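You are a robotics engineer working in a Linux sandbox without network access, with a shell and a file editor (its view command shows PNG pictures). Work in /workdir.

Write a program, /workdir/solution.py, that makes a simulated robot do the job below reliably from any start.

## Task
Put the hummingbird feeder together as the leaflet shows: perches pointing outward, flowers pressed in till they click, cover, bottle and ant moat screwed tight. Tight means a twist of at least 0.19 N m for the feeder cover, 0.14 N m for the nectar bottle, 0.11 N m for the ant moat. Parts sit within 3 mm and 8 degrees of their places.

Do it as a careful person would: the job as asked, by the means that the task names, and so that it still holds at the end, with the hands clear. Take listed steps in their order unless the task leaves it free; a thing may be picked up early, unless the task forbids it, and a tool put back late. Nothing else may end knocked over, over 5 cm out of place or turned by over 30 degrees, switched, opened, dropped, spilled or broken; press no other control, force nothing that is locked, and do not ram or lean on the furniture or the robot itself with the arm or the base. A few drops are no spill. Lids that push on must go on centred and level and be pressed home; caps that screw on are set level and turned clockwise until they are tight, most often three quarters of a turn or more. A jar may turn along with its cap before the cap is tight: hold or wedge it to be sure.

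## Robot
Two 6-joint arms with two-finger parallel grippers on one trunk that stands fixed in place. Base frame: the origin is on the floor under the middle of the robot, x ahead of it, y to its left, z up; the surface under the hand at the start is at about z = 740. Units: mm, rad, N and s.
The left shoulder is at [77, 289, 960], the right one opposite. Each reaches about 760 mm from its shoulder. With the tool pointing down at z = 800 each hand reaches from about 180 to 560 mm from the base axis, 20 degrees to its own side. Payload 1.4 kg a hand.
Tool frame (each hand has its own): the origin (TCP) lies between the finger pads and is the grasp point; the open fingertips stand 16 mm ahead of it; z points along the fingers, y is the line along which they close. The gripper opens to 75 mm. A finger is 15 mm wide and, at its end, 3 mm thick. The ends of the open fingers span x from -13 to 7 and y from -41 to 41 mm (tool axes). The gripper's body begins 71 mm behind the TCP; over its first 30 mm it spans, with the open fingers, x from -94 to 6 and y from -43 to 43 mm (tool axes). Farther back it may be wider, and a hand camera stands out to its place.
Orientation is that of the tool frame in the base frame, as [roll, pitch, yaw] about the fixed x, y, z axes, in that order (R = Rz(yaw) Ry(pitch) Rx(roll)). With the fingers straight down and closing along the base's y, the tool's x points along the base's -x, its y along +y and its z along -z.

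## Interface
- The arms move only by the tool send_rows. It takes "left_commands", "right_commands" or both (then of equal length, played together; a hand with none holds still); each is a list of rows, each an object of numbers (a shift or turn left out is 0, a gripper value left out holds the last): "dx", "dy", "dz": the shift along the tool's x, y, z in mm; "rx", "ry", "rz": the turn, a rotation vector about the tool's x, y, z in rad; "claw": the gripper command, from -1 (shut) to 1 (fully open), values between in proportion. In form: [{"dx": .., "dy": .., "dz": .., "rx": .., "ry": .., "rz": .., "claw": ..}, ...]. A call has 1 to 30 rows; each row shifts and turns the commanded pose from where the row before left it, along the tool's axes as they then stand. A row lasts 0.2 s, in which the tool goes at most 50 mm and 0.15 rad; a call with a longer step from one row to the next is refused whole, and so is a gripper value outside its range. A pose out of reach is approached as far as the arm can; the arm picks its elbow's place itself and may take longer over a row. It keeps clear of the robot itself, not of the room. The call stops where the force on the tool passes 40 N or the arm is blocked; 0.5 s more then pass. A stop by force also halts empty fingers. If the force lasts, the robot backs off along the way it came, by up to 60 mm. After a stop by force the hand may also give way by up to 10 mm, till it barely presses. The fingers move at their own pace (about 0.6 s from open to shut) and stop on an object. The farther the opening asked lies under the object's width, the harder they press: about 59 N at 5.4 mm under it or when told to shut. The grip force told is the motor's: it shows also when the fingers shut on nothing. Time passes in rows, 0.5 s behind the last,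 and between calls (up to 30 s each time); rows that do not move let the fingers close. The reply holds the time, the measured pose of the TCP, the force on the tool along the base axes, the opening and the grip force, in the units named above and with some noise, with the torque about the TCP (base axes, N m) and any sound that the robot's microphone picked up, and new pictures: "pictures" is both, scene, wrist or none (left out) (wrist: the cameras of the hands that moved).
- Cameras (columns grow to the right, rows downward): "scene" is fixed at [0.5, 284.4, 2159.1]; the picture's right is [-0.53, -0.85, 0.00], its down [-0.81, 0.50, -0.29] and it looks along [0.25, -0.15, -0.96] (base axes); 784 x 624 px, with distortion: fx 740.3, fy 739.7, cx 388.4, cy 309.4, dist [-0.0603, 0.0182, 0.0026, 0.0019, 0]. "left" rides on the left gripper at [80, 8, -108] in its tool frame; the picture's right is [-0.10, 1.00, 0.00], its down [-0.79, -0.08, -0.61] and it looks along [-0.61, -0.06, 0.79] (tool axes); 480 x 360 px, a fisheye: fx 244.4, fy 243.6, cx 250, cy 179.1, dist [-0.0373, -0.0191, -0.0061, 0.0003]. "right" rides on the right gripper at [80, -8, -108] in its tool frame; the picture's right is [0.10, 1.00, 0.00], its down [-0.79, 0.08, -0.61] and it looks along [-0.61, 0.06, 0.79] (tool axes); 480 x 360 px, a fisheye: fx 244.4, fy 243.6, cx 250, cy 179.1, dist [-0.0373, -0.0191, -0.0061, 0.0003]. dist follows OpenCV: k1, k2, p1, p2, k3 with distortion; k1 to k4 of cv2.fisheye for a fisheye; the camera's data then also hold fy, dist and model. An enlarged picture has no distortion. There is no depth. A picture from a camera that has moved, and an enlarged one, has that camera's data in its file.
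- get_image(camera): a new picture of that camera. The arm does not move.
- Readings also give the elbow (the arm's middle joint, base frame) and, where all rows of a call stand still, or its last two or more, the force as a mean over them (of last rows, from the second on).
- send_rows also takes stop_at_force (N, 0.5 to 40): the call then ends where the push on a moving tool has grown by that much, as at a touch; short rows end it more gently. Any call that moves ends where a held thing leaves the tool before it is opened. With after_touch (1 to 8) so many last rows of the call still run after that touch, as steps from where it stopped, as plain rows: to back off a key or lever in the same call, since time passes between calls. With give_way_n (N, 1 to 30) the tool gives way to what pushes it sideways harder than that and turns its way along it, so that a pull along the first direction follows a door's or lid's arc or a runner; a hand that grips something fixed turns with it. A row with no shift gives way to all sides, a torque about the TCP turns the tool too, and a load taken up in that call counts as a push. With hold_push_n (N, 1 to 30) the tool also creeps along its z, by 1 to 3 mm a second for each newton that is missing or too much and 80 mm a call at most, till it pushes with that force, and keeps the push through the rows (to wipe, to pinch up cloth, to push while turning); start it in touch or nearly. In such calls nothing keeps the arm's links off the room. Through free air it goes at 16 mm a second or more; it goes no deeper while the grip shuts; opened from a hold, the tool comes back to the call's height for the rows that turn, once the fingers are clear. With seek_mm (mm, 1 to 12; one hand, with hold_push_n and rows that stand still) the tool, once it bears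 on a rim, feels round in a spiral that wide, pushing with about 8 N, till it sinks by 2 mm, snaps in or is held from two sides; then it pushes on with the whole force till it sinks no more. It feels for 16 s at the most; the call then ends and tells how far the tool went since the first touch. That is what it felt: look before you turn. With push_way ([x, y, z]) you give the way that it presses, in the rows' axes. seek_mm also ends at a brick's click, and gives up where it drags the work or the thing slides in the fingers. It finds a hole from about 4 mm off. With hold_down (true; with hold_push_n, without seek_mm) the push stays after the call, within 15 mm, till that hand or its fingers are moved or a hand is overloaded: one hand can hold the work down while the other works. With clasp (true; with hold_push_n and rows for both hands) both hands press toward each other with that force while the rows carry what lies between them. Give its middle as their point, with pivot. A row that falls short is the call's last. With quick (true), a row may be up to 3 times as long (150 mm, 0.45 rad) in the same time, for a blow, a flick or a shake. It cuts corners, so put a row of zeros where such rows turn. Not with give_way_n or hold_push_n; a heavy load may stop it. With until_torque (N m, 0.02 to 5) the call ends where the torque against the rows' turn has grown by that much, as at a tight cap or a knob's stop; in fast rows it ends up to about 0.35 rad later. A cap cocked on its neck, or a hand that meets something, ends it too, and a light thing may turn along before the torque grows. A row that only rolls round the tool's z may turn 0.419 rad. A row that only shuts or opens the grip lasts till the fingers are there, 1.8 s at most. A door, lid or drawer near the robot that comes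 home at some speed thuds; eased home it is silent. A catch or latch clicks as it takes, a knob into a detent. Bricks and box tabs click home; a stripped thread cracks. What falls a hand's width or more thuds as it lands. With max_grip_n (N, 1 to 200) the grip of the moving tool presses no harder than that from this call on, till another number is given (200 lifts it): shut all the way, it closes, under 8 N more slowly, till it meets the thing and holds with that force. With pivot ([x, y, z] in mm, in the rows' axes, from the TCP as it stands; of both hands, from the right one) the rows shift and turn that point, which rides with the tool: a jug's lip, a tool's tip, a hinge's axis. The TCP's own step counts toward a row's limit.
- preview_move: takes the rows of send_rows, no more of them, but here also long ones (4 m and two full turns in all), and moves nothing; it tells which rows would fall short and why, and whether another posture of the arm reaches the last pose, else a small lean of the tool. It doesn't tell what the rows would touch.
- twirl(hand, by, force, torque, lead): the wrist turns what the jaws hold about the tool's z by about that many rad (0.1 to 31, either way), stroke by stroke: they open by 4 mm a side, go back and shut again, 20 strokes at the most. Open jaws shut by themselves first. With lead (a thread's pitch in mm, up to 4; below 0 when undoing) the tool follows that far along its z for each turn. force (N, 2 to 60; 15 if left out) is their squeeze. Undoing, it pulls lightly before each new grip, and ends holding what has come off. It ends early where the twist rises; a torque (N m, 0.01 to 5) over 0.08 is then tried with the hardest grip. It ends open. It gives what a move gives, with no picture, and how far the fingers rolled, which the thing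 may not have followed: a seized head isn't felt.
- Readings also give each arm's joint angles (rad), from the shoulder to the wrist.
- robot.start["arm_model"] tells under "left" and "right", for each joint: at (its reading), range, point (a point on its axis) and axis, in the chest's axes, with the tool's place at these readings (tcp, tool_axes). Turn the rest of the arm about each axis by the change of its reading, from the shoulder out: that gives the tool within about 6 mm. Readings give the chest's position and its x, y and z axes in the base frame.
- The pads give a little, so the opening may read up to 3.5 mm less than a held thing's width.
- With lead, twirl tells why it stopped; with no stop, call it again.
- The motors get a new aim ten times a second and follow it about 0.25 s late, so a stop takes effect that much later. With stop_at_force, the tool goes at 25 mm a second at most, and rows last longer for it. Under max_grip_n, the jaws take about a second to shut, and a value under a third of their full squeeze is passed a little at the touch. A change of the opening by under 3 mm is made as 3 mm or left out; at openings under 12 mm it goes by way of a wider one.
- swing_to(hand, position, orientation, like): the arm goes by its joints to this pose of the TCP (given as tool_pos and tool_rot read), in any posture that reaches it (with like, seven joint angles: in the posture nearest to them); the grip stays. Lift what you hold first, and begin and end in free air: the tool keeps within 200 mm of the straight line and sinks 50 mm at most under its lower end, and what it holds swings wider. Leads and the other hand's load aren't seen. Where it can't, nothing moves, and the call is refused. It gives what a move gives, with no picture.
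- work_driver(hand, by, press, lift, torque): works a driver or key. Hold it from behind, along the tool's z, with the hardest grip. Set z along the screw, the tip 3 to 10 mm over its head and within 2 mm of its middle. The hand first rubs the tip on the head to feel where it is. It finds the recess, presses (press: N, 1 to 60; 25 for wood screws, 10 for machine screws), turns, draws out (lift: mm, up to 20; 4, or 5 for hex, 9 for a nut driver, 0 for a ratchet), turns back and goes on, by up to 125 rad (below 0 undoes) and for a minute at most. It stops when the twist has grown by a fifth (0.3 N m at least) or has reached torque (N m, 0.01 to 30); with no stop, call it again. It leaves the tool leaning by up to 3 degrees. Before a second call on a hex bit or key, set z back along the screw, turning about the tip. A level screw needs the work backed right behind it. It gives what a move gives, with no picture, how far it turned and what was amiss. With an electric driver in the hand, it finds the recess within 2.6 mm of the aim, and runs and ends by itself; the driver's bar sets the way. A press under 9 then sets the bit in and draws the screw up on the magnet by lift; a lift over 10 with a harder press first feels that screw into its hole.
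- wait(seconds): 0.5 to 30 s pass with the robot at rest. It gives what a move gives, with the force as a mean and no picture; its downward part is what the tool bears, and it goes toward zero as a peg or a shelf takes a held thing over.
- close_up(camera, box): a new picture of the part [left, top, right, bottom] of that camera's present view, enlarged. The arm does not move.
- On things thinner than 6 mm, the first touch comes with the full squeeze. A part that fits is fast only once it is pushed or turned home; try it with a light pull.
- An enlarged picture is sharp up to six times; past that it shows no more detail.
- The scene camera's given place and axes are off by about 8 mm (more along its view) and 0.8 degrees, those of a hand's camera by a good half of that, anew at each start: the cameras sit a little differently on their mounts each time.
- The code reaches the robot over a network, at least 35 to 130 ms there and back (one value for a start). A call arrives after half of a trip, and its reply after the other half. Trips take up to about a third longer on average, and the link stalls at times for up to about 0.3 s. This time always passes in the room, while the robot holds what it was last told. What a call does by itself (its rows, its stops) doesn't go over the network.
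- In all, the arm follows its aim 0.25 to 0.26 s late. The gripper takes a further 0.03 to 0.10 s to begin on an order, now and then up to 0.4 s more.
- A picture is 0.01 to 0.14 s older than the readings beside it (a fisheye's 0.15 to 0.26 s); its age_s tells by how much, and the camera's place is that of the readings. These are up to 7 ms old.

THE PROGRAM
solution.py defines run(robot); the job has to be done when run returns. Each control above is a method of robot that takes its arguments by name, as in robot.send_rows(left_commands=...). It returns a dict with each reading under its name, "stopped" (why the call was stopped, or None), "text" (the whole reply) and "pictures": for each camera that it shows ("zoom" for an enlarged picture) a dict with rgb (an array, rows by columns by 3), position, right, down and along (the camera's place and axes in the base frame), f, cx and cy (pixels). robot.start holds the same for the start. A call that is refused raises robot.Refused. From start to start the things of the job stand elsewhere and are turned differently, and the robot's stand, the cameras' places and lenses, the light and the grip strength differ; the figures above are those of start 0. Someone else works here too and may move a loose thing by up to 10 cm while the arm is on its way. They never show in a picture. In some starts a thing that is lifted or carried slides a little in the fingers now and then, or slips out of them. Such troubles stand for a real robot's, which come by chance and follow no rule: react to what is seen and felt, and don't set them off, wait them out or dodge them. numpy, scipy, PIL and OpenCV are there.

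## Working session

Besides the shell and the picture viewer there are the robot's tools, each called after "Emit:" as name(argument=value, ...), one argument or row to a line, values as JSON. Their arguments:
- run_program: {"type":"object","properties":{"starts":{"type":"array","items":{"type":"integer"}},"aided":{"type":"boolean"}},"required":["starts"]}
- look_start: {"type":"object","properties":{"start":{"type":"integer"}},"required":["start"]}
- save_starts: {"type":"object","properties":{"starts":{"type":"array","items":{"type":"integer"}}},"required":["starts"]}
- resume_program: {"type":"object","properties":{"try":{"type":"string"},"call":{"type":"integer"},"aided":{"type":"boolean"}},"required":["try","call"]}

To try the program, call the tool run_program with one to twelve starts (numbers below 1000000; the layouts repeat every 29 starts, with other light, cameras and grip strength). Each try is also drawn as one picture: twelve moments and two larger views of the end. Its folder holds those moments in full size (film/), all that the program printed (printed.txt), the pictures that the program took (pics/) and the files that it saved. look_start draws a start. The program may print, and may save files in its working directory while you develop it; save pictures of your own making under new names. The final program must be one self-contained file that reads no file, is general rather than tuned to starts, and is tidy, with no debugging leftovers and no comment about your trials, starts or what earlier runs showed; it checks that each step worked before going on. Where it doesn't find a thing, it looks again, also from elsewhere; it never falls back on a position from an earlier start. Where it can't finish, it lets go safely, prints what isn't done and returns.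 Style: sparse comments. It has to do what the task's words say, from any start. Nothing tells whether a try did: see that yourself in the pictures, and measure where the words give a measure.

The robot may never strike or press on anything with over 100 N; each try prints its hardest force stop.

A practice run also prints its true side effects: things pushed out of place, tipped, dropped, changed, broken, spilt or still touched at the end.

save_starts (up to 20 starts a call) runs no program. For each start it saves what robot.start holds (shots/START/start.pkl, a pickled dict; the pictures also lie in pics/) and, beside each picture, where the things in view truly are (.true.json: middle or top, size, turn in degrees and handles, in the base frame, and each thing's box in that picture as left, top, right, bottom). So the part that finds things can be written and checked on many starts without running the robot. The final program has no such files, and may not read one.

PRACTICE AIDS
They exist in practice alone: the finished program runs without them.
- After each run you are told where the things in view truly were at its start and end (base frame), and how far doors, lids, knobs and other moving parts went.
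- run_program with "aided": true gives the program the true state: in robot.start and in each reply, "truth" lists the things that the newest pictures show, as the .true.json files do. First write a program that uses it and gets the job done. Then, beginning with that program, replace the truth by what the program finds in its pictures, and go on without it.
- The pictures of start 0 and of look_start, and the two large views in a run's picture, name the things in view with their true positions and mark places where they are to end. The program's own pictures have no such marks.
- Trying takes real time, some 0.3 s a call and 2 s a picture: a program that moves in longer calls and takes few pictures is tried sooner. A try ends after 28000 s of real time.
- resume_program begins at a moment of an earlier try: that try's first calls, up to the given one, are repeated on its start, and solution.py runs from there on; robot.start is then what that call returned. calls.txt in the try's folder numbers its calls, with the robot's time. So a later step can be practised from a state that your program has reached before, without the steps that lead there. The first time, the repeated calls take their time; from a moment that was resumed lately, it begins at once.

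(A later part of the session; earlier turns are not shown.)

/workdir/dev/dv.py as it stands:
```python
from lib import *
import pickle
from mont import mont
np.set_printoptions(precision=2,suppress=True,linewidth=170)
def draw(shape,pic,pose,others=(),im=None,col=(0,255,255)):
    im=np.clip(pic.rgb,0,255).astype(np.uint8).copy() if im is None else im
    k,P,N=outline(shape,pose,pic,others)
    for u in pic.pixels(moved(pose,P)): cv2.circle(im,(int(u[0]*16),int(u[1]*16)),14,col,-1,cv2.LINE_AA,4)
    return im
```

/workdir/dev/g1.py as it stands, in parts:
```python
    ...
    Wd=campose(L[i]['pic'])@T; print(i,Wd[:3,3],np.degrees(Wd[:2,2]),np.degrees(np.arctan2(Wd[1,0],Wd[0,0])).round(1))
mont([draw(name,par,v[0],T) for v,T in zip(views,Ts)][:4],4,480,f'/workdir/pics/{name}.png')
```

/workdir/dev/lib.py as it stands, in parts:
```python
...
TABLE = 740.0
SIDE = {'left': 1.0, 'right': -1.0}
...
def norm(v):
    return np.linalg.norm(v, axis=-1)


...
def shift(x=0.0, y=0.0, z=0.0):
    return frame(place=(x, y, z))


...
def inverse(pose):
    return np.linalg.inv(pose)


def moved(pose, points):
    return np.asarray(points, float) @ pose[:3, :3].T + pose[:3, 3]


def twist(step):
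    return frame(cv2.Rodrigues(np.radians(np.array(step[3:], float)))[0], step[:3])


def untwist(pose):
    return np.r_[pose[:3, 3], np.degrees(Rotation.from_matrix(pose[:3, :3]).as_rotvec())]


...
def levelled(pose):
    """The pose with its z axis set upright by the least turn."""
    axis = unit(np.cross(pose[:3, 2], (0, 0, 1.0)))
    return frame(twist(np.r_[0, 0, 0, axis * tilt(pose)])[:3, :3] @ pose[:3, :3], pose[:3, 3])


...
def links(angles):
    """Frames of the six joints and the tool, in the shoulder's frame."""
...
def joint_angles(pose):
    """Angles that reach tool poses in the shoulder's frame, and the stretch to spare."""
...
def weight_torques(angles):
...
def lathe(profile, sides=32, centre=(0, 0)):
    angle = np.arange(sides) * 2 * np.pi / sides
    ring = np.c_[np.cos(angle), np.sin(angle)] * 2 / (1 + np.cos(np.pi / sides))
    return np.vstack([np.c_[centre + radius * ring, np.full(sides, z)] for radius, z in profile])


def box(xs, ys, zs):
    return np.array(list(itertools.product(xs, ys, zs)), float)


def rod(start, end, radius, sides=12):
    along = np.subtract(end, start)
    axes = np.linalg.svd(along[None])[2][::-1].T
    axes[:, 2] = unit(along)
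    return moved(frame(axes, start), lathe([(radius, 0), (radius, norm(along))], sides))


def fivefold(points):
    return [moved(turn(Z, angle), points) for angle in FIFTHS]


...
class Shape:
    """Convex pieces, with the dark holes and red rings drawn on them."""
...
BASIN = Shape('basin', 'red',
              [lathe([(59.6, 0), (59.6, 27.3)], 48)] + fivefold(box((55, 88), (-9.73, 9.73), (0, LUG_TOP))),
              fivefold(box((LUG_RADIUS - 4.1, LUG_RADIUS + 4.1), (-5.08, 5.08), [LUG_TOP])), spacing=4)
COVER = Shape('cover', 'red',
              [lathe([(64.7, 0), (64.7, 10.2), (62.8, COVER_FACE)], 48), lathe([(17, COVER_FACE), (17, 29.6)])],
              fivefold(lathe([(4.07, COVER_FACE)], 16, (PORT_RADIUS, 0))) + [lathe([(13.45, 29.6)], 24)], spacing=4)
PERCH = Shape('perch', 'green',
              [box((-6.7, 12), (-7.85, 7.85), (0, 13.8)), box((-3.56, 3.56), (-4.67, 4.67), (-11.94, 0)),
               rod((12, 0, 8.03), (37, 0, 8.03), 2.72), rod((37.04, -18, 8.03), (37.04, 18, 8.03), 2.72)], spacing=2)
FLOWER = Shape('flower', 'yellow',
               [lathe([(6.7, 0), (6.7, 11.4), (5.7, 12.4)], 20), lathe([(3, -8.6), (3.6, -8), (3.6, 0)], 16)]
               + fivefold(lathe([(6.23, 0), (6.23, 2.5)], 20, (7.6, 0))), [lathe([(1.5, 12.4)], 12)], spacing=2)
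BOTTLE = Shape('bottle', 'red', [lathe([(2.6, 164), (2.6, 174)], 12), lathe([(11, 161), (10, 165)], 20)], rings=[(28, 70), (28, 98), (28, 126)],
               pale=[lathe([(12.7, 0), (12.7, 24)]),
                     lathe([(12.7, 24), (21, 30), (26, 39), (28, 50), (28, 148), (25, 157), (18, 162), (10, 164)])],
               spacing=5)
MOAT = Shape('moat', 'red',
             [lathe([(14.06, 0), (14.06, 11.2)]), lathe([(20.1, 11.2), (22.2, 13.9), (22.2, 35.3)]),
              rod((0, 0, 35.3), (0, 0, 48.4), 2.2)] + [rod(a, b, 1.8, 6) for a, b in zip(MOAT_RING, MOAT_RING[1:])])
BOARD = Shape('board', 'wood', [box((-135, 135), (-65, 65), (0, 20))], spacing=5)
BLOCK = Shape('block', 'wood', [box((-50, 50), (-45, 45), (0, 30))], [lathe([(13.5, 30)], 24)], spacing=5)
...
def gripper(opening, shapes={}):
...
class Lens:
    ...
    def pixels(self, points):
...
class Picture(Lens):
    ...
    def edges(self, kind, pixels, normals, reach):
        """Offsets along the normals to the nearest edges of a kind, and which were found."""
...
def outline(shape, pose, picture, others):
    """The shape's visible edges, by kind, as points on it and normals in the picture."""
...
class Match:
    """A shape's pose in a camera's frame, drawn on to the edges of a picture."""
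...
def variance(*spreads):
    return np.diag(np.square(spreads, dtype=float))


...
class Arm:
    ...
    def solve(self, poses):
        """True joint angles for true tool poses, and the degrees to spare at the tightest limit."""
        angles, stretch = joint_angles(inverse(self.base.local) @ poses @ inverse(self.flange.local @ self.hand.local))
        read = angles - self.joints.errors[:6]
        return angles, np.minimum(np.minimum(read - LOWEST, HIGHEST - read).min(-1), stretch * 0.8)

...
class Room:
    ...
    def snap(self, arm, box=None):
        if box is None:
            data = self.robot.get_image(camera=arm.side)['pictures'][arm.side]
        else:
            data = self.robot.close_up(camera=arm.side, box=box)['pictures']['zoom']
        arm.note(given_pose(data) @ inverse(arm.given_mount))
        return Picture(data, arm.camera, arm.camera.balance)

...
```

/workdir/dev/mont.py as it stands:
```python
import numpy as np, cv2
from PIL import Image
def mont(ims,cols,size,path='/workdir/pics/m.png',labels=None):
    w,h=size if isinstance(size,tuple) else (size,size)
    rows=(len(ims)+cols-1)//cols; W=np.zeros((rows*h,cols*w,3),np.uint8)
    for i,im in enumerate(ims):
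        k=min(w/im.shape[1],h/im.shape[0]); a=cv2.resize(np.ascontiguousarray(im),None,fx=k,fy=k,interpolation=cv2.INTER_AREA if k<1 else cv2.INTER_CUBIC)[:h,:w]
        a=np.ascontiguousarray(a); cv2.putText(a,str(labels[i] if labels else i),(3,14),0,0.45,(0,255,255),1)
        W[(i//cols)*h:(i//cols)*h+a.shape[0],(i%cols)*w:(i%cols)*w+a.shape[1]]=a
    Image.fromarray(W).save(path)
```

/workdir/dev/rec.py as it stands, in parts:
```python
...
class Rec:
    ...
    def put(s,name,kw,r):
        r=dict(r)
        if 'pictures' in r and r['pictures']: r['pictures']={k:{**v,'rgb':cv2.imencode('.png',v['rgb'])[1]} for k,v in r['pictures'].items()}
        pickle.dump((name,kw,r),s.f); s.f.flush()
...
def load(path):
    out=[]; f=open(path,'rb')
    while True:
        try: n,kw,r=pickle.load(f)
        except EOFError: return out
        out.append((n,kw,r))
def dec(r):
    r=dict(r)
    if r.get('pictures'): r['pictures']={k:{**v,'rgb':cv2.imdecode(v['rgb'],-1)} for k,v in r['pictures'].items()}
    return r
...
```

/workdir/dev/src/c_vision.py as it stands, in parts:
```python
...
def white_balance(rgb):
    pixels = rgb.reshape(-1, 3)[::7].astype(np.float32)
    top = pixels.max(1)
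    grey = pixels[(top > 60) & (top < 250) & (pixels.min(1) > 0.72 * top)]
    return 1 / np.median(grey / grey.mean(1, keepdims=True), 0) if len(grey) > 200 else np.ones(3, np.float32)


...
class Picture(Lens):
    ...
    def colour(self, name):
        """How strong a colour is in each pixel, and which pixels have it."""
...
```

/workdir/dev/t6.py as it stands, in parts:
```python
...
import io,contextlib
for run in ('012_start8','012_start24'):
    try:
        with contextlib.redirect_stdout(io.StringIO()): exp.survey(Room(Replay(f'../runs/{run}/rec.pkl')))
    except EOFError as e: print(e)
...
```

View /workdir/pics/m.png

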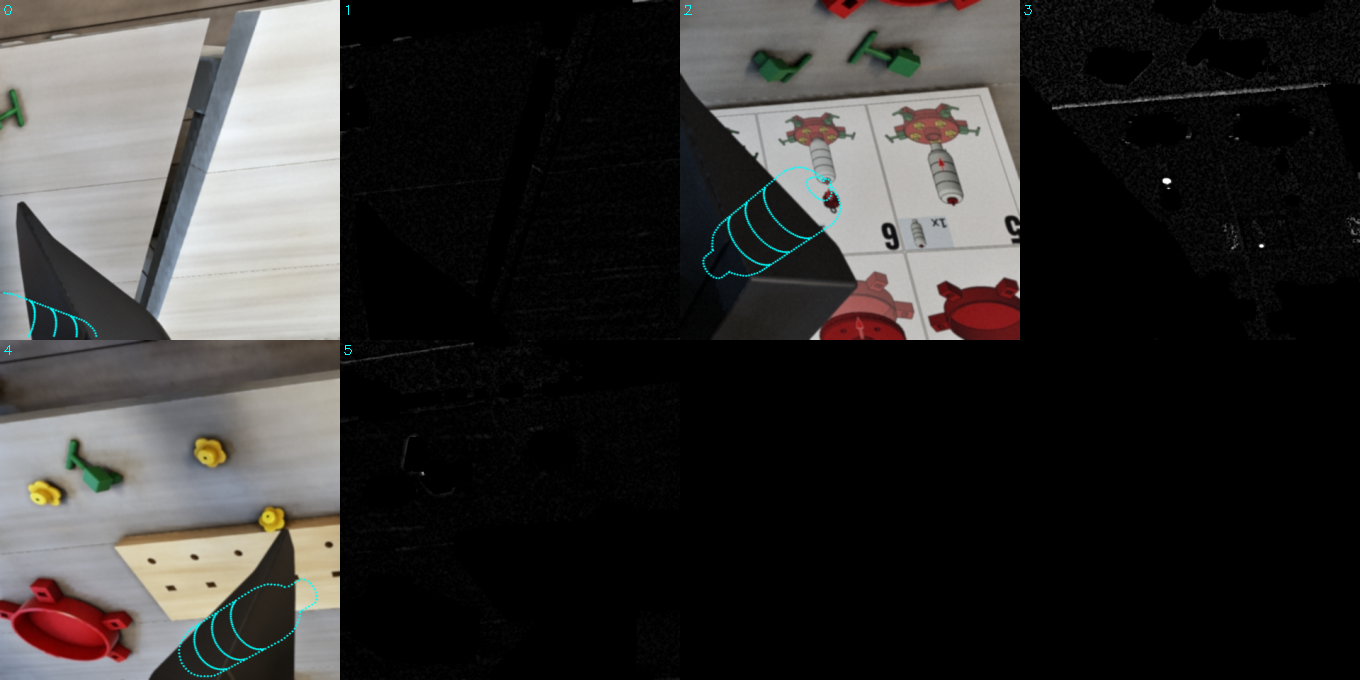

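```bash
cd /workdir/dev; cat > t5.py <<'E'
from dv import *
from rec import *
ims=[]
for run,want in (('012_start8',(0,2)),('012_start24',(2,3))):
    L=load(f'../runs/{run}/rec.pkl'); n=0; bal=white_balance(dec(L[0][2])['pictures']['right']['rgb'])
    for name,kw,r in L:
        if name=='close_up' and kw['camera']=='right' and kw['box'][2]-kw['box'][0]==220:
            if n in want:
                d=dec(r)['pictures']['zoom']; pic=Picture(d,None,bal); print(d['f'],d['cx'],d['cy'],d['rgb'].shape)
                ims+=[d['rgb'],np.repeat(np.clip(pic.colour('ring')[0]*2500,0,255).astype(np.uint8)[:,:,None],3,2)]
            n+=1
mont(ims,4,340)
E
OMP_NUM_THREADS=1 python t5.py
```

```text
200.3 429.4 429.4 (480, 480, 3)
200.3 429.4 429.4 (480, 480, 3)
200.3 429.4 429.4 (480, 480, 3)
202.3 46.1 433.6 (480, 480, 3)
```

View /workdir/pics/m.png

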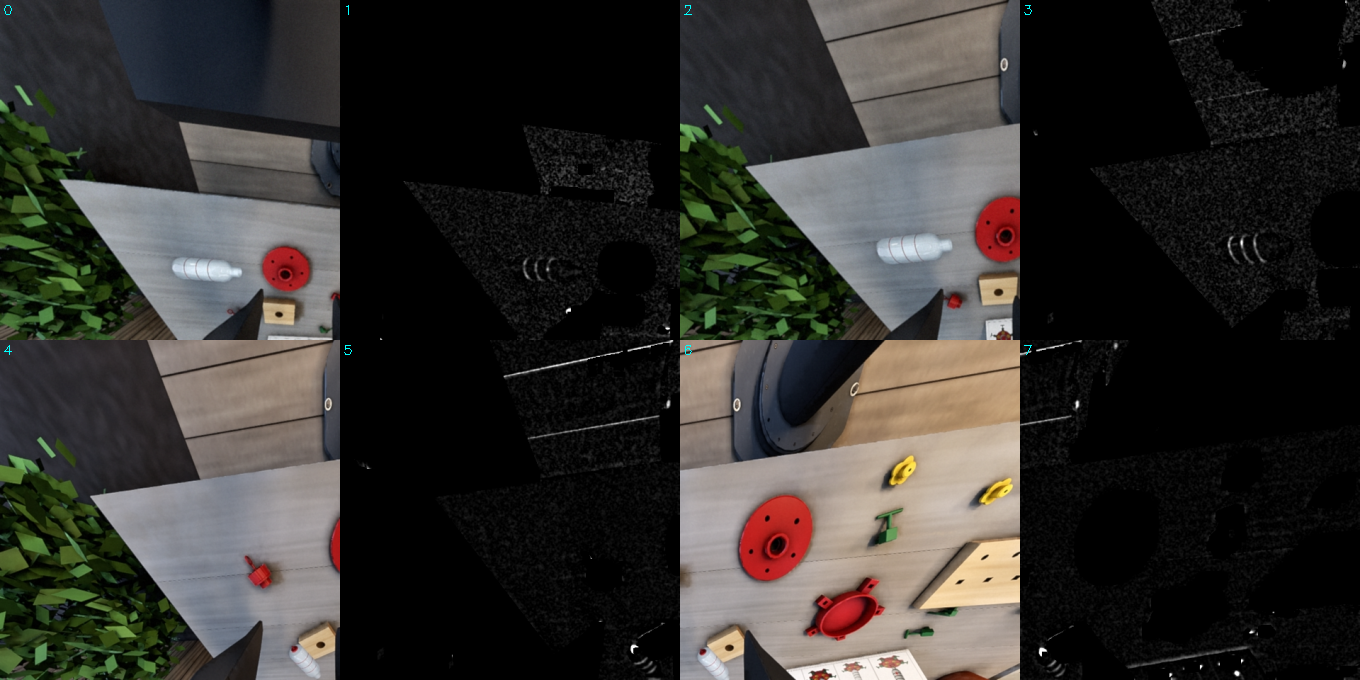

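```bash
cd /workdir/dev; cat > sfit.py <<'E'
from dv import *
import lib, sys
from rec import *
def mk(name,p):
    if name=='basin': return Shape(name,'red',[lathe([(p['R'],0),(p['R'],p['H'])],48)]+fivefold(box((55,p['L']),(-p['w'],p['w']),(0,p['h']))),fivefold(box((p['Rh']-p['a'],p['Rh']+p['a']),(-p['b'],p['b']),[p['h']])),spacing=0)
    if name=='cover': return Shape(name,'red',[lathe([(p['R'],0),(p['R'],p['h1']),(p['R2'],p['h'])],48),lathe([(p['rs'],p['h']),(p['rs'],p['H'])])],fivefold(lathe([(p['rh'],p['h'])],16,(p['Rh'],0)))+[lathe([(p['ri'],p['H'])],24)],spacing=0)
    if name=='perch': return Shape(name,'green',[box((p['x0'],p['x1']),(-p['w'],p['w']),(0,p['H'])),box((-p['a'],p['a']),(-p['b'],p['b']),(-p['s'],0)),rod((p['x1'],0,p['za']),(p['L'],0,p['za']),p['r']),rod((p['L'],-p['W'],p['za']),(p['L'],p['W'],p['za']),p['r2'])],spacing=0)
    if name=='flower': return Shape(name,'yellow',[lathe([(p['rk'],0),(p['rk'],p['H']-p['c']),(p['rk']-p['c'],p['H'])],20),lathe([(p['rs']-.6,-p['s']),(p['rs'],.6-p['s']),(p['rs'],0)],16)]+fivefold(lathe([(p['rp'],0),(p['rp'],p['t'])],20,(p['Rp'],0))),[lathe([(p['rd'],p['H'])],12)],spacing=0)
    if name=='moat':
        ring=[(p['Rr']*np.cos(a),0,p['zr']+p['Rr']*np.sin(a)) for a in np.arange(13)*np.pi/6]
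        return Shape(name,'red',[lathe([(p['r0'],0),(p['r0'],p['h0'])]),lathe([(p['R0'],p['h0']),(p['R'],p['h1']),(p['R'],p['H'])]),rod((0,0,p['H']),(0,0,p['zr']-p['Rr']),p['rp'])]+[rod(a,b,p['rr'],6) for a,b in zip(ring,ring[1:])],spacing=0)
    if name=='bottle': return Shape(name,'red',[lathe([(p['rs'],p['zc']),(p['rs'],p['H'])],12),lathe([(p['rc'],p['zc']-4),(p['rc']-.5,p['zc'])],20)],rings=[(p['Rg'],p['g0']),(p['Rg'],p['g1']),(p['Rg'],p['g2'])],pale=[lathe([(p['rn'],0),(p['rn'],p['zn'])]),lathe([(p['rn'],p['zn']),(p['r1'],31),(p['r2'],39),(p['R'],p['z3']),(p['R'],p['z4']),(p['r5'],156),(p['r6'],160),(10,p['z7'])])],spacing=0)
    if name=='board': return Shape(name,'wood',[box((-p['a'],p['a']),(-p['b'],p['b']),(0,p['H']))],spacing=0)
    if name=='block': return Shape(name,'wood',[box((-p['a'],p['a']),(-p['b'],p['b']),(0,p['H']))],[lathe([(p['r'],p['H'])],24)],spacing=0)
P=dict(basin=dict(R=59.6,H=27.3,L=88,w=9.73,h=15.4,Rh=75.2,a=4.1,b=5.08),cover=dict(R=64.7,h1=10.2,R2=62.8,h=12.15,rs=17,H=29.6,rh=4.07,Rh=43.95,ri=13.45),
 perch=dict(x0=-6.7,x1=12,w=7.85,H=13.8,a=3.56,b=4.67,s=11.94,za=8.03,L=37.04,r=2.72,r2=2.72,W=18),flower=dict(rk=6.7,H=12.4,c=1,rs=3.6,s=8.6,rp=6.23,t=2.5,Rp=7.6,rd=1.5),
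 moat=dict(r0=14.06,h0=11.2,R0=20.1,R=22.2,h1=13.9,H=35.3,zr=56.3,Rr=7.9,rr=1.8,rp=2.2),bottle=dict(rs=2.6,zc=165,H=174,rc=11,Rg=28,g0=70,g1=98,g2=126,rn=12.7,zn=24,r1=21.5,r2=26,R=28,z3=50,z4=148,r5=25.5,r6=21,z7=163),
 board=dict(a=135,b=65,H=20),block=dict(a=50,b=45,H=30,r=13.5))
FIX=dict(basin='L',cover='R',perch='L',flower='Rp',moat='R',bottle='R',board='a',block='a')
SH={s.name:s for s in (BASIN,COVER,PERCH,FLOWER,MOAT,BOTTLE,BOARD,BLOCK)}
def views(name,runs):
    out=[]
    for run in runs:
        L=load(f'../runs/{run}/rec.pkl'); st=dec(L[0][2])
        for d in pickle.load(open(f'../runs/{run}/data.pkl','rb')):
            if d['name']!=name: continue
            pic=Picture(dec(L[d['call']][2])['pictures']['zoom'],None,white_balance(st['pictures'][d['side']]['rgb']))
            oth=[(SH.get(n) or gripper(75),p) for n,p in d['others']]
            m=Match(SH[name],pic,inverse(d['C'])@d['T'],variance(10,10,10,10,10,10),oth,14)
            if m.score>0.7 and m.merit>20: out.append([pic,m.pose,oth,0.0,run,d])
    return out
def parts(s): return [p.corners for p in s.pieces]+s.holes+[lathe([(r+.3,h)],90) for r,h in s.rings]
def fit(name,V,iters=(6,5,4,4,3,3,3)):
    p=dict(P[name]); keys=[k for k in p if k!=FIX[name]]; p0=dict(p); rim0=lib.rim
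    for reach in iters:
        s=mk(name,p); A=parts(s); D=[np.stack([(b-a)/.01 for b in [parts(mk(name,{**p,k:p[k]+.01}))[i] for k in keys]],-1) for i,a in enumerate(A)] if False else None
        alt=[parts(mk(name,{**p,k:p[k]+.01})) for k in keys]; D=[np.stack([(b[i]-a)/.01 for b in alt],-1) for i,a in enumerate(A)]
        n=len(keys); H=np.eye(n)*.5; g=np.array([p[k]-p0[k] for k in keys])*.5; back=[]; sc=[]
        for v in V:
            pic,T,oth,sw=v[:4]; PP=[];DD=[]
            def rim(c,pose,pic,sp):
                pts,N=rim0(c,pose,pic,sp); i=[j for j,a in enumerate(A) if a is c][0]
                px=pic.pixels(moved(pose,c)); f=cv2.convexHull(px.astype(np.float32),returnPoints=False)[:,0]; l=np.roll(f,-1); e=c[l]-c[f]
                t=np.clip(((pts[:,None]-c[f])*e).sum(-1)/((e*e).sum(-1)+1e-12),0,1); k=norm(c[f]+t[...,None]*e-pts[:,None]).argmin(1); t=t[np.arange(len(k)),k][:,None,None]
                PP.append(pts); DD.append(D[i][f[k]]*(1-t)+D[i][l[k]]*t); return pts,N
            lib.rim=rim; kinds,pts,N=outline(s,T,pic,oth); lib.rim=rim0
            for i in range(len(A)-len(s.rings),len(A)): PP.append(A[i]); DD.append(D[i])
            dP=np.vstack(DD)[cKDTree(np.vstack(PP)).query(pts)[1]]
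            seen=moved(T,pts); u=pic.pixels(seen); off=np.zeros(len(u)); ok=np.zeros(len(u),bool)
            for k in set(kinds): r=kinds==k; off[r],ok[r]=pic.edges(k,u[r],N[r],reach)
            sws=np.select([kinds=='hole',kinds=='ring'],[-1.,0],1.); r=-off+sw*sws
            a=(np.c_[N,-(N*seen[:,:2]).sum(1)/seen[:,2]]*pic.focal[0]/seen[:,2:])@T[:3,:3]; Jp=np.c_[a,np.radians(np.cross(pts,a)),sws]; Js=np.einsum('ni,nik->nk',a,dP)
            w=ok/(1+(r/(reach/4))**2); Hp=Jp.T@(Jp*w[:,None])+np.diag([1e-3]*6+[20]); gp=Jp.T@(w*r)+np.r_[[0]*6,20*sw]; Hx=Jp.T@(Js*w[:,None]); Hi=np.linalg.inv(Hp)
            H+=Js.T@(Js*w[:,None])-Hx.T@Hi@Hx; g+=Js.T@(w*r)-Hx.T@Hi@gp; back.append((Hi,Hx,gp)); sc.append((ok&(abs(r)<1)).mean())
        x=-np.linalg.solve(H,g)
        for k,a in zip(keys,x): p[k]+=a
        for v,(Hi,Hx,gp) in zip(V,back): d=-Hi@(gp+Hx@x); v[1]=v[1]@twist(d[:6]); v[3]+=d[6]
    print(name,len(V),'inl %.2f'%np.mean(sc),'swell %.2f+-%.2f'%(np.mean([v[3] for v in V]),np.std([v[3] for v in V])),{k:round(float(a),2) for k,a in p.items()})
    return p,mk(name,p)
if __name__=='__main__':
    runs=[r for r in sys.argv[1].split(',')]; out=[]
    for name in sys.argv[2:]:
        V=views(name,runs); p,s=fit(name,V); feet=[]
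        for pic,T,oth,sw,run,d in V:
            W=d['C']@T; c=moved(W,s.corners); z=c[:,2].min(); feet.append(((z-TABLE),(d['C'][2,3]-TABLE)/(d['C'][2,3]-z)))
            m=Match(s,pic,T,variance(10,10,10,10,10,10),oth,3); out.append(dict(d,run=run,pose=m.pose,info=m.info,par=p,foot=s.corners))
        f=np.array(feet); print('   foot',np.percentile(f[:,0],[25,50,75]),'scale %.4f'%np.median(f[:,1]))
        if name in ('bottle','moat'): mont([draw(s,v[0],v[1],v[2]) for v in V[:6]],3,440,f'/workdir/pics/{name}.png')
    pickle.dump(out,open('obs.pkl','wb'))
E
OMP_NUM_THREADS=1 python sfit.py 012_start8,012_start24,012_start25 basin cover perch flower moat bottle board block
```

```text
basin 15 inl 0.89 swell -0.06+-0.04 {'R': 59.2, 'H': 27.69, 'L': 88.0, 'w': 9.86, 'h': 15.42, 'Rh': 75.13, 'a': 4.15, 'b': 5.12}
   foot [-0.23 -0.05  0.04] scale 0.9998
cover 15 inl 0.97 swell 0.01+-0.05 {'R': 64.7, 'h1': 9.97, 'R2': 62.7, 'h': 11.98, 'rs': 17.0, 'H': 29.4, 'rh': 4.13, 'Rh': 43.88, 'ri': 13.43}
   foot [-0.08  0.09  0.22] scale 1.0004
perch 18 inl 0.88 swell 0.02+-0.18 {'x0': -6.85, 'x1': 12.13, 'w': 7.9, 'H': 13.7, 'a': 3.71, 'b': 4.75, 's': 12.12, 'za': 8.02, 'L': 37.04, 'r': 2.78, 'r2': 2.76, 'W': 17.92}
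   foot [-5.14 -4.69 -4.25] scale 0.9643
flower 29 inl 0.92 swell 0.00+-0.06 {'rk': 6.75, 'H': 12.46, 'c': 1.26, 'rs': 5.87, 's': 6.24, 'rp': 6.23, 't': 2.37, 'Rp': 7.6, 'rd': 1.55}
   foot [4.63 4.97 5.28] scale 1.0324
moat 2 inl 0.89 swell 0.01+-0.06 {'r0': 13.8, 'h0': 13.04, 'R0': 21.65, 'R': 22.2, 'h1': 15.54, 'H': 34.81, 'zr': 56.24, 'Rr': 7.73, 'rr': 1.71, 'rp': 2.2}
   foot [0.91 1.28 1.65] scale 1.0085
bottle 5 inl 0.90 swell 0.11+-0.02 {'rs': 2.59, 'zc': 164.23, 'H': 175.1, 'rc': 12.11, 'Rg': 28.04, 'g0': 67.88, 'g1': 96.35, 'g2': 124.69, 'rn': 13.12, 'zn': 24.0, 'r1': 24.11, 'r2': 27.33, 'R': 28.0, 'z3': 48.79, 'z4': 147.02, 'r5': 24.21, 'r6': 17.04, 'z7': 160.63}
   foot [-1.58 -1.23 -0.98] scale 0.9937
board 4 inl 0.95 swell 0.00+-0.07 {'a': 135.0, 'b': 64.9, 'H': 18.27}
   foot [0.49 0.85 1.24] scale 1.0054
block 6 inl 0.98 swell -0.03+-0.04 {'a': 50.0, 'b': 44.93, 'H': 27.89, 'r': 13.6}
   foot [1.91 2.08 2.45] scale 1.0125
```

```bash
cd /workdir/dev; cat > ba.py <<'E'
from dv import *
from scipy.optimize import least_squares
from sfit import SH
O=pickle.load(open('obs.pkl','rb')); runs=sorted({o['run'] for o in O}); names=sorted({o['name'] for o in O})
keys=sorted({(o['run'],o['i']) for o in O}); 
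for o in O:
    S=shift(60,300*SIDE[o['side']],960); o['S']=S; o['q']=joint_angles(inverse(S)@o['reading'])[0]; o['g']=weight_torques(o['q']); o['a']=runs.index(o['run'])*2+(o['side']=='left'); o['k']=keys.index((o['run'],o['i'])); o['c']=SH[o['name']].centre
first={}
for o in O: first.setdefault(o['k'],o)
PR=np.r_[[1,1,1,2.5,2.5,2.5],[1e-3,.03,.15,.2,.25,.1],[4,4,6,.5,.5,.5],[2,2,2.5,.4,.4,.4]]; M=np.array([0,.04,.08,.45,.14,0]); na=len(runs)*48; nk=len(keys)*6
def res(x,full=False):
    out=[]; sc=dict(zip(names,1+x[na+nk:]/100))
    for o in O:
        y=x[o['a']*24:][:24]; C=o['S']@twist(y[12:18])@links(o['q']+y[:6]+(M+y[6:12])*o['g'])[-1]@twist(y[18:24])@o['mount']
        T=o['pose'].copy(); T[:3,3]*=sc[o['name']]; f=first[o['k']]; W=f['C']@f['pose']; flat=o['name'] in('basin','cover','board','block'); e=x[na+6*o['k']:][:6].copy()
        if flat: W=levelled(W); W[2,3]=TABLE+(2 if o['name']=='block' else 1.5 if o['name']=='board' else 0); e[2:5]=0
        W=W@twist(e); d=moved(C@T,o['c'])-moved(W,o['c']); r=untwist(inverse(W)@C@T)[3:]
        if o['name'] in('bottle','flower','moat'): r[2]=0
        out.append(np.r_[d/.7,r/(.2 if flat else 3)])
    if full: return np.array(out)
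    return np.r_[np.ravel(out),x[:na]/np.tile(PR,na//24),x[na:na+nk]/100,x[na+nk:]/10]
x=least_squares(res,np.zeros(na+nk+len(names)),loss='soft_l1',max_nfev=8).x; r=res(x,True)
print(dict(zip(names,(1+x[na+nk:]/100).round(4))))
for n in names:
    i=[j for j,o in enumerate(O) if o['name']==n]; ks={O[j]['k'] for j in i}
    feet=[moved(first[k]['C']@first[k]['pose']@twist(x[na+6*k:][:6]),first[k]['foot']*(1+x[na+nk+names.index(n)]/100))[:,2].min()-TABLE for k in ks]
    print(n,'rms',np.sqrt((r[i]**2).mean(0))*[.7,.7,.7,1,1,1],'feet',np.round(feet,1))
for a in range(len(runs)*2): print(x[a*24:][:24])
E
time OMP_NUM_THREADS=1 python ba.py
```

```text
{'basin': np.float64(1.0001), 'block': np.float64(1.0), 'board': np.float64(1.0), 'bottle': np.float64(0.9999), 'cover': np.float64(1.0002), 'flower': np.float64(1.0001), 'moat': np.float64(1.0), 'perch': np.float64(1.0001)}
basin rms [ 3.46  4.3   1.84  5.54  6.82 11.17] feet [ 0.7 -0.2 -0.3]
block rms [2.64 2.03 2.37 2.05 2.7  8.52] feet [1.9 1.9 2.7]
board rms [ 1.89  3.58  2.19  8.15  5.95 15.  ] feet [0.6 1.2]
bottle rms [3.14 2.4  4.4  0.16 0.13 0.  ] feet [-1.3]
cover rms [2.38 1.95 2.24 6.08 3.57 8.25] feet [-0.1 -0.1  0.4]
flower rms [4.9  7.08 2.98 9.02 6.16 0.  ] feet [5.8 5.3 5.  3.9 3.5 5.  2.5 4.8 5.3 4.6 5.2 8.5 5.  5.1 4.6]
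moat rms [2.33 2.67 1.14 0.25 0.18 0.  ] feet [0.6]
perch rms [5.03 4.25 2.49 0.74 0.36 0.78] feet [-6.7 -5.3 -4.9 -3.6 -5.2 -5.2 -4.6 -5.9 -4.8 -3.3]
[-0.03 -0.   -0.04 -0.05  0.04  0.05  0.   -0.02 -0.22 -0.02  0.   -0.    0.01  0.   -0.01 -0.02 -0.01 -0.03 -0.    0.    0.01  0.01 -0.01  0.05]
[ 0.02 -0.02 -0.09 -0.07 -0.   -0.   -0.    0.01 -0.37 -0.02  0.    0.    0.01  0.   -0.    0.   -0.02  0.02 -0.01 -0.    0.01  0.   -0.01 -0.  ]
[-0.   -0.01 -0.03 -0.03  0.03  0.02 -0.   -0.06 -0.14  0.02  0.   -0.    0.   -0.   -0.   -0.03 -0.01 -0.   -0.   -0.    0.    0.03 -0.02  0.02]
[-0.   -0.02 -0.1  -0.1  -0.04 -0.03 -0.    0.02 -0.46 -0.03  0.   -0.    0.02 -0.   -0.01 -0.   -0.05 -0.   -0.01 -0.    0.01 -0.03 -0.03 -0.03]
[ 0.04 -0.01 -0.01 -0.03  0.01  0.05  0.   -0.05 -0.04  0.01  0.01  0.   -0.01  0.01 -0.   -0.02  0.01  0.04  0.01  0.01 -0.   -0.01  0.    0.04]
[ 0.08 -0.    0.05  0.05 -0.06  0.02  0.   -0.07  0.2   0.03  0.    0.   -0.    0.01  0.01  0.03 -0.01  0.08  0.01  0.01 -0.01 -0.01  0.02  0.01]
real	0m57.329s
user	0m56.415s
sys	0m0.186s
```

View /workdir/pics/bottle.png

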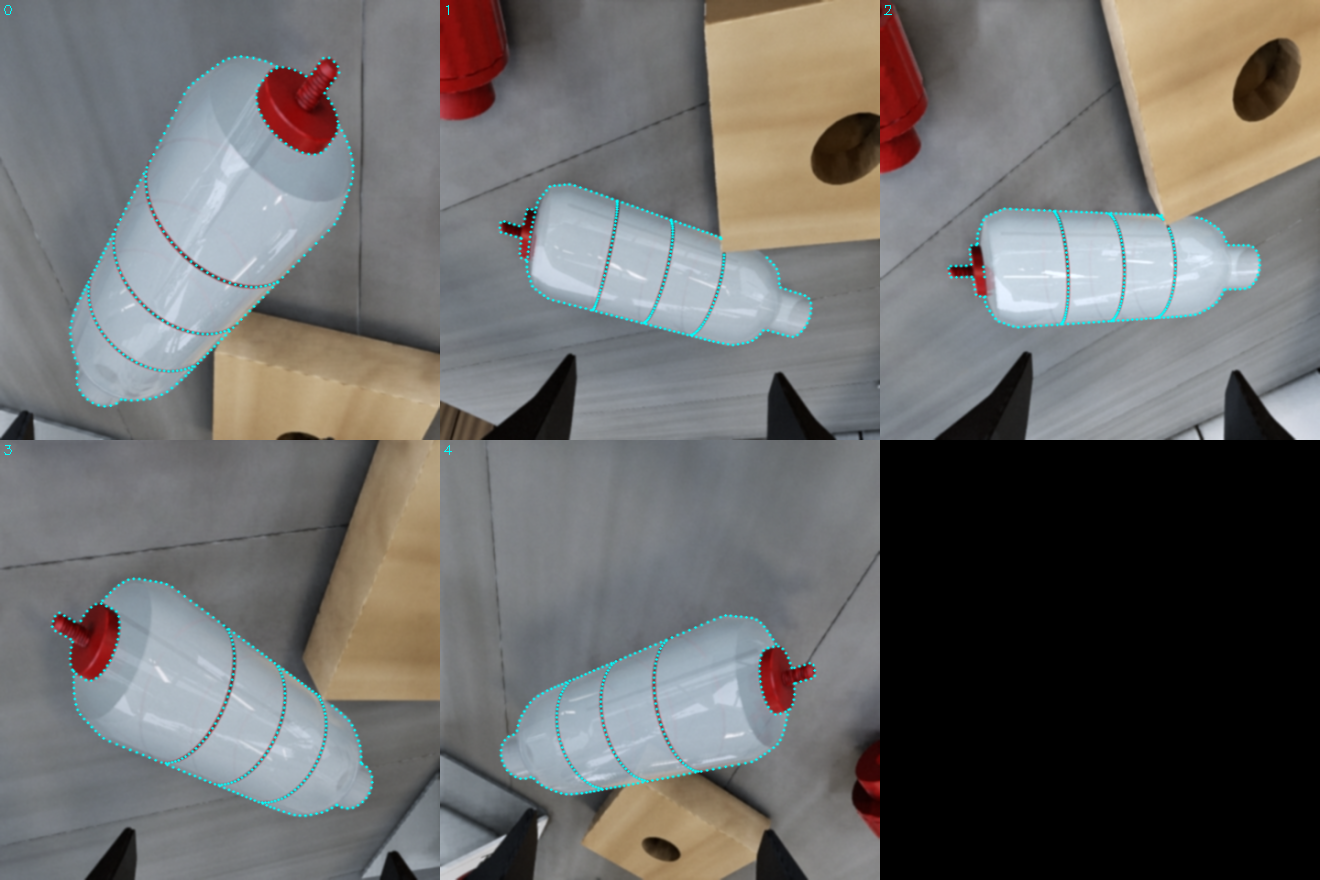

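```bash
cd /workdir/dev; python - <<'E'
s=open('ba.py').read()
s=s.replace("x=least_squares(res,np.zeros(na+nk+len(names)),loss='soft_l1',max_nfev=8).x; r=res(x,True)","""x=np.zeros(na+nk+len(names))
for it in range(6):
    r=res(x)
    if it<3: J=np.array([(res(x+e*1e-4)-r)/1e-4 for e in np.eye(len(x))]).T
    w=np.ones(len(r)); 
    if it: w[:len(O)*6]=1/np.sqrt(1+(r[:len(O)*6]/2)**2)
    x-=np.linalg.solve(J.T@(J*w[:,None]),J.T@(w*r))
r=res(x,True)""")
s=s.replace("first[k]['C']@first[k]['pose']@twist(x[na+6*k:][:6]),first[k]['foot']*(1+x[na+nk+names.index(n)]/100))","first[k]['C']@first[k]['pose']@twist(x[na+6*k:][:6]),(first[k]['foot']-first[k]['c'])*(1+x[na+nk+names.index(n)]/100)+first[k]['c'])")
open('ba.py','w').write(s)
E
time OMP_NUM_THREADS=1 python ba.py | sed 's/np.float64//g'
```

```text
{'basin': (0.9891), 'block': (0.9851), 'board': (0.9922), 'bottle': (0.99), 'cover': (0.9923), 'flower': (1.01), 'moat': (0.9451), 'perch': (0.9517)}
basin rms [0.5  0.54 0.51 0.46 0.7  0.46] feet [ 0.8 -0.1 -0.2]
block rms [0.48 0.46 0.51 0.89 0.55 0.6 ] feet [2.1 2.2 2.9]
board rms [0.22 0.31 0.26 0.16 0.73 0.48] feet [0.7 1.3]
bottle rms [0.62 0.8  0.81 0.18 0.07 0.  ] feet [-2.6]
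cover rms [0.49 0.85 0.24 0.56 0.69 0.76] feet [0.  0.  0.5]
flower rms [0.33 0.53 0.48 8.24 0.49 0.  ] feet [ 2.7  3.2  2.3  1.9  3.2 -1.5 -4.8 -1.8 -4.6 -2.2  2.3 -0.5  3.7  2.3  1.1]
moat rms [0.53 0.46 0.44 0.04 0.06 0.  ] feet [5.6]
perch rms [0.25 0.49 0.4  0.03 0.06 0.09] feet [-0.7 -4.6 -3.9  0.3 -5.7  0.7 -0.6  1.3 -1.2  2.2]
[ 0.03  0.12  0.39 -1.55  1.61  3.86  0.   -0.01 -0.08  0.02  0.06 -0.   -0.01  0.03 -3.55  0.02 -0.86  0.01 -2.74  0.39 -0.57 -0.08 -0.02  0.09]
[ 0.03  0.   -0.07 -1.85  2.21  1.08  0.   -0.   -0.    0.   -0.03 -0.    0.06  0.09  0.13  0.01 -0.01  0.01 -2.19  0.71  1.28 -0.01 -0.1   0.01]
[ 0.02  0.03  0.12 -0.66  0.87  0.88  0.   -0.01 -0.06  0.05  0.09  0.    0.    0.02 -1.38  0.33 -0.28  0.   -1.06 -0.48 -0.4   0.3   0.    0.04]
[-0.09  0.5   0.25 -3.1  -2.74 -4.8   0.   -0.   -0.08 -0.03  0.1   0.    0.03 -0.19  1.14  0.1  -1.13 -0.02 -0.6  -0.34  1.37  0.08 -0.18 -0.11]
[ 0.02  0.23 -0.36 -0.2   0.94  1.06  0.   -0.   -0.07  0.12  0.25  0.   -0.03  0.03 -6.15  0.12 -0.75  0.   -0.48  0.59 -1.62 -0.22  0.4   0.01]
[ 0.01 -0.49  0.54  2.35 -1.17  2.81  0.   -0.   -0.04 -0.17  0.06  0.    0.03  0.01 -0.06 -0.35 -0.24  0.   -0.13  0.49  1.57  0.28  0.22  0.06]
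real	0m25.200s
user	0m24.701s
sys	0m0.141s
```

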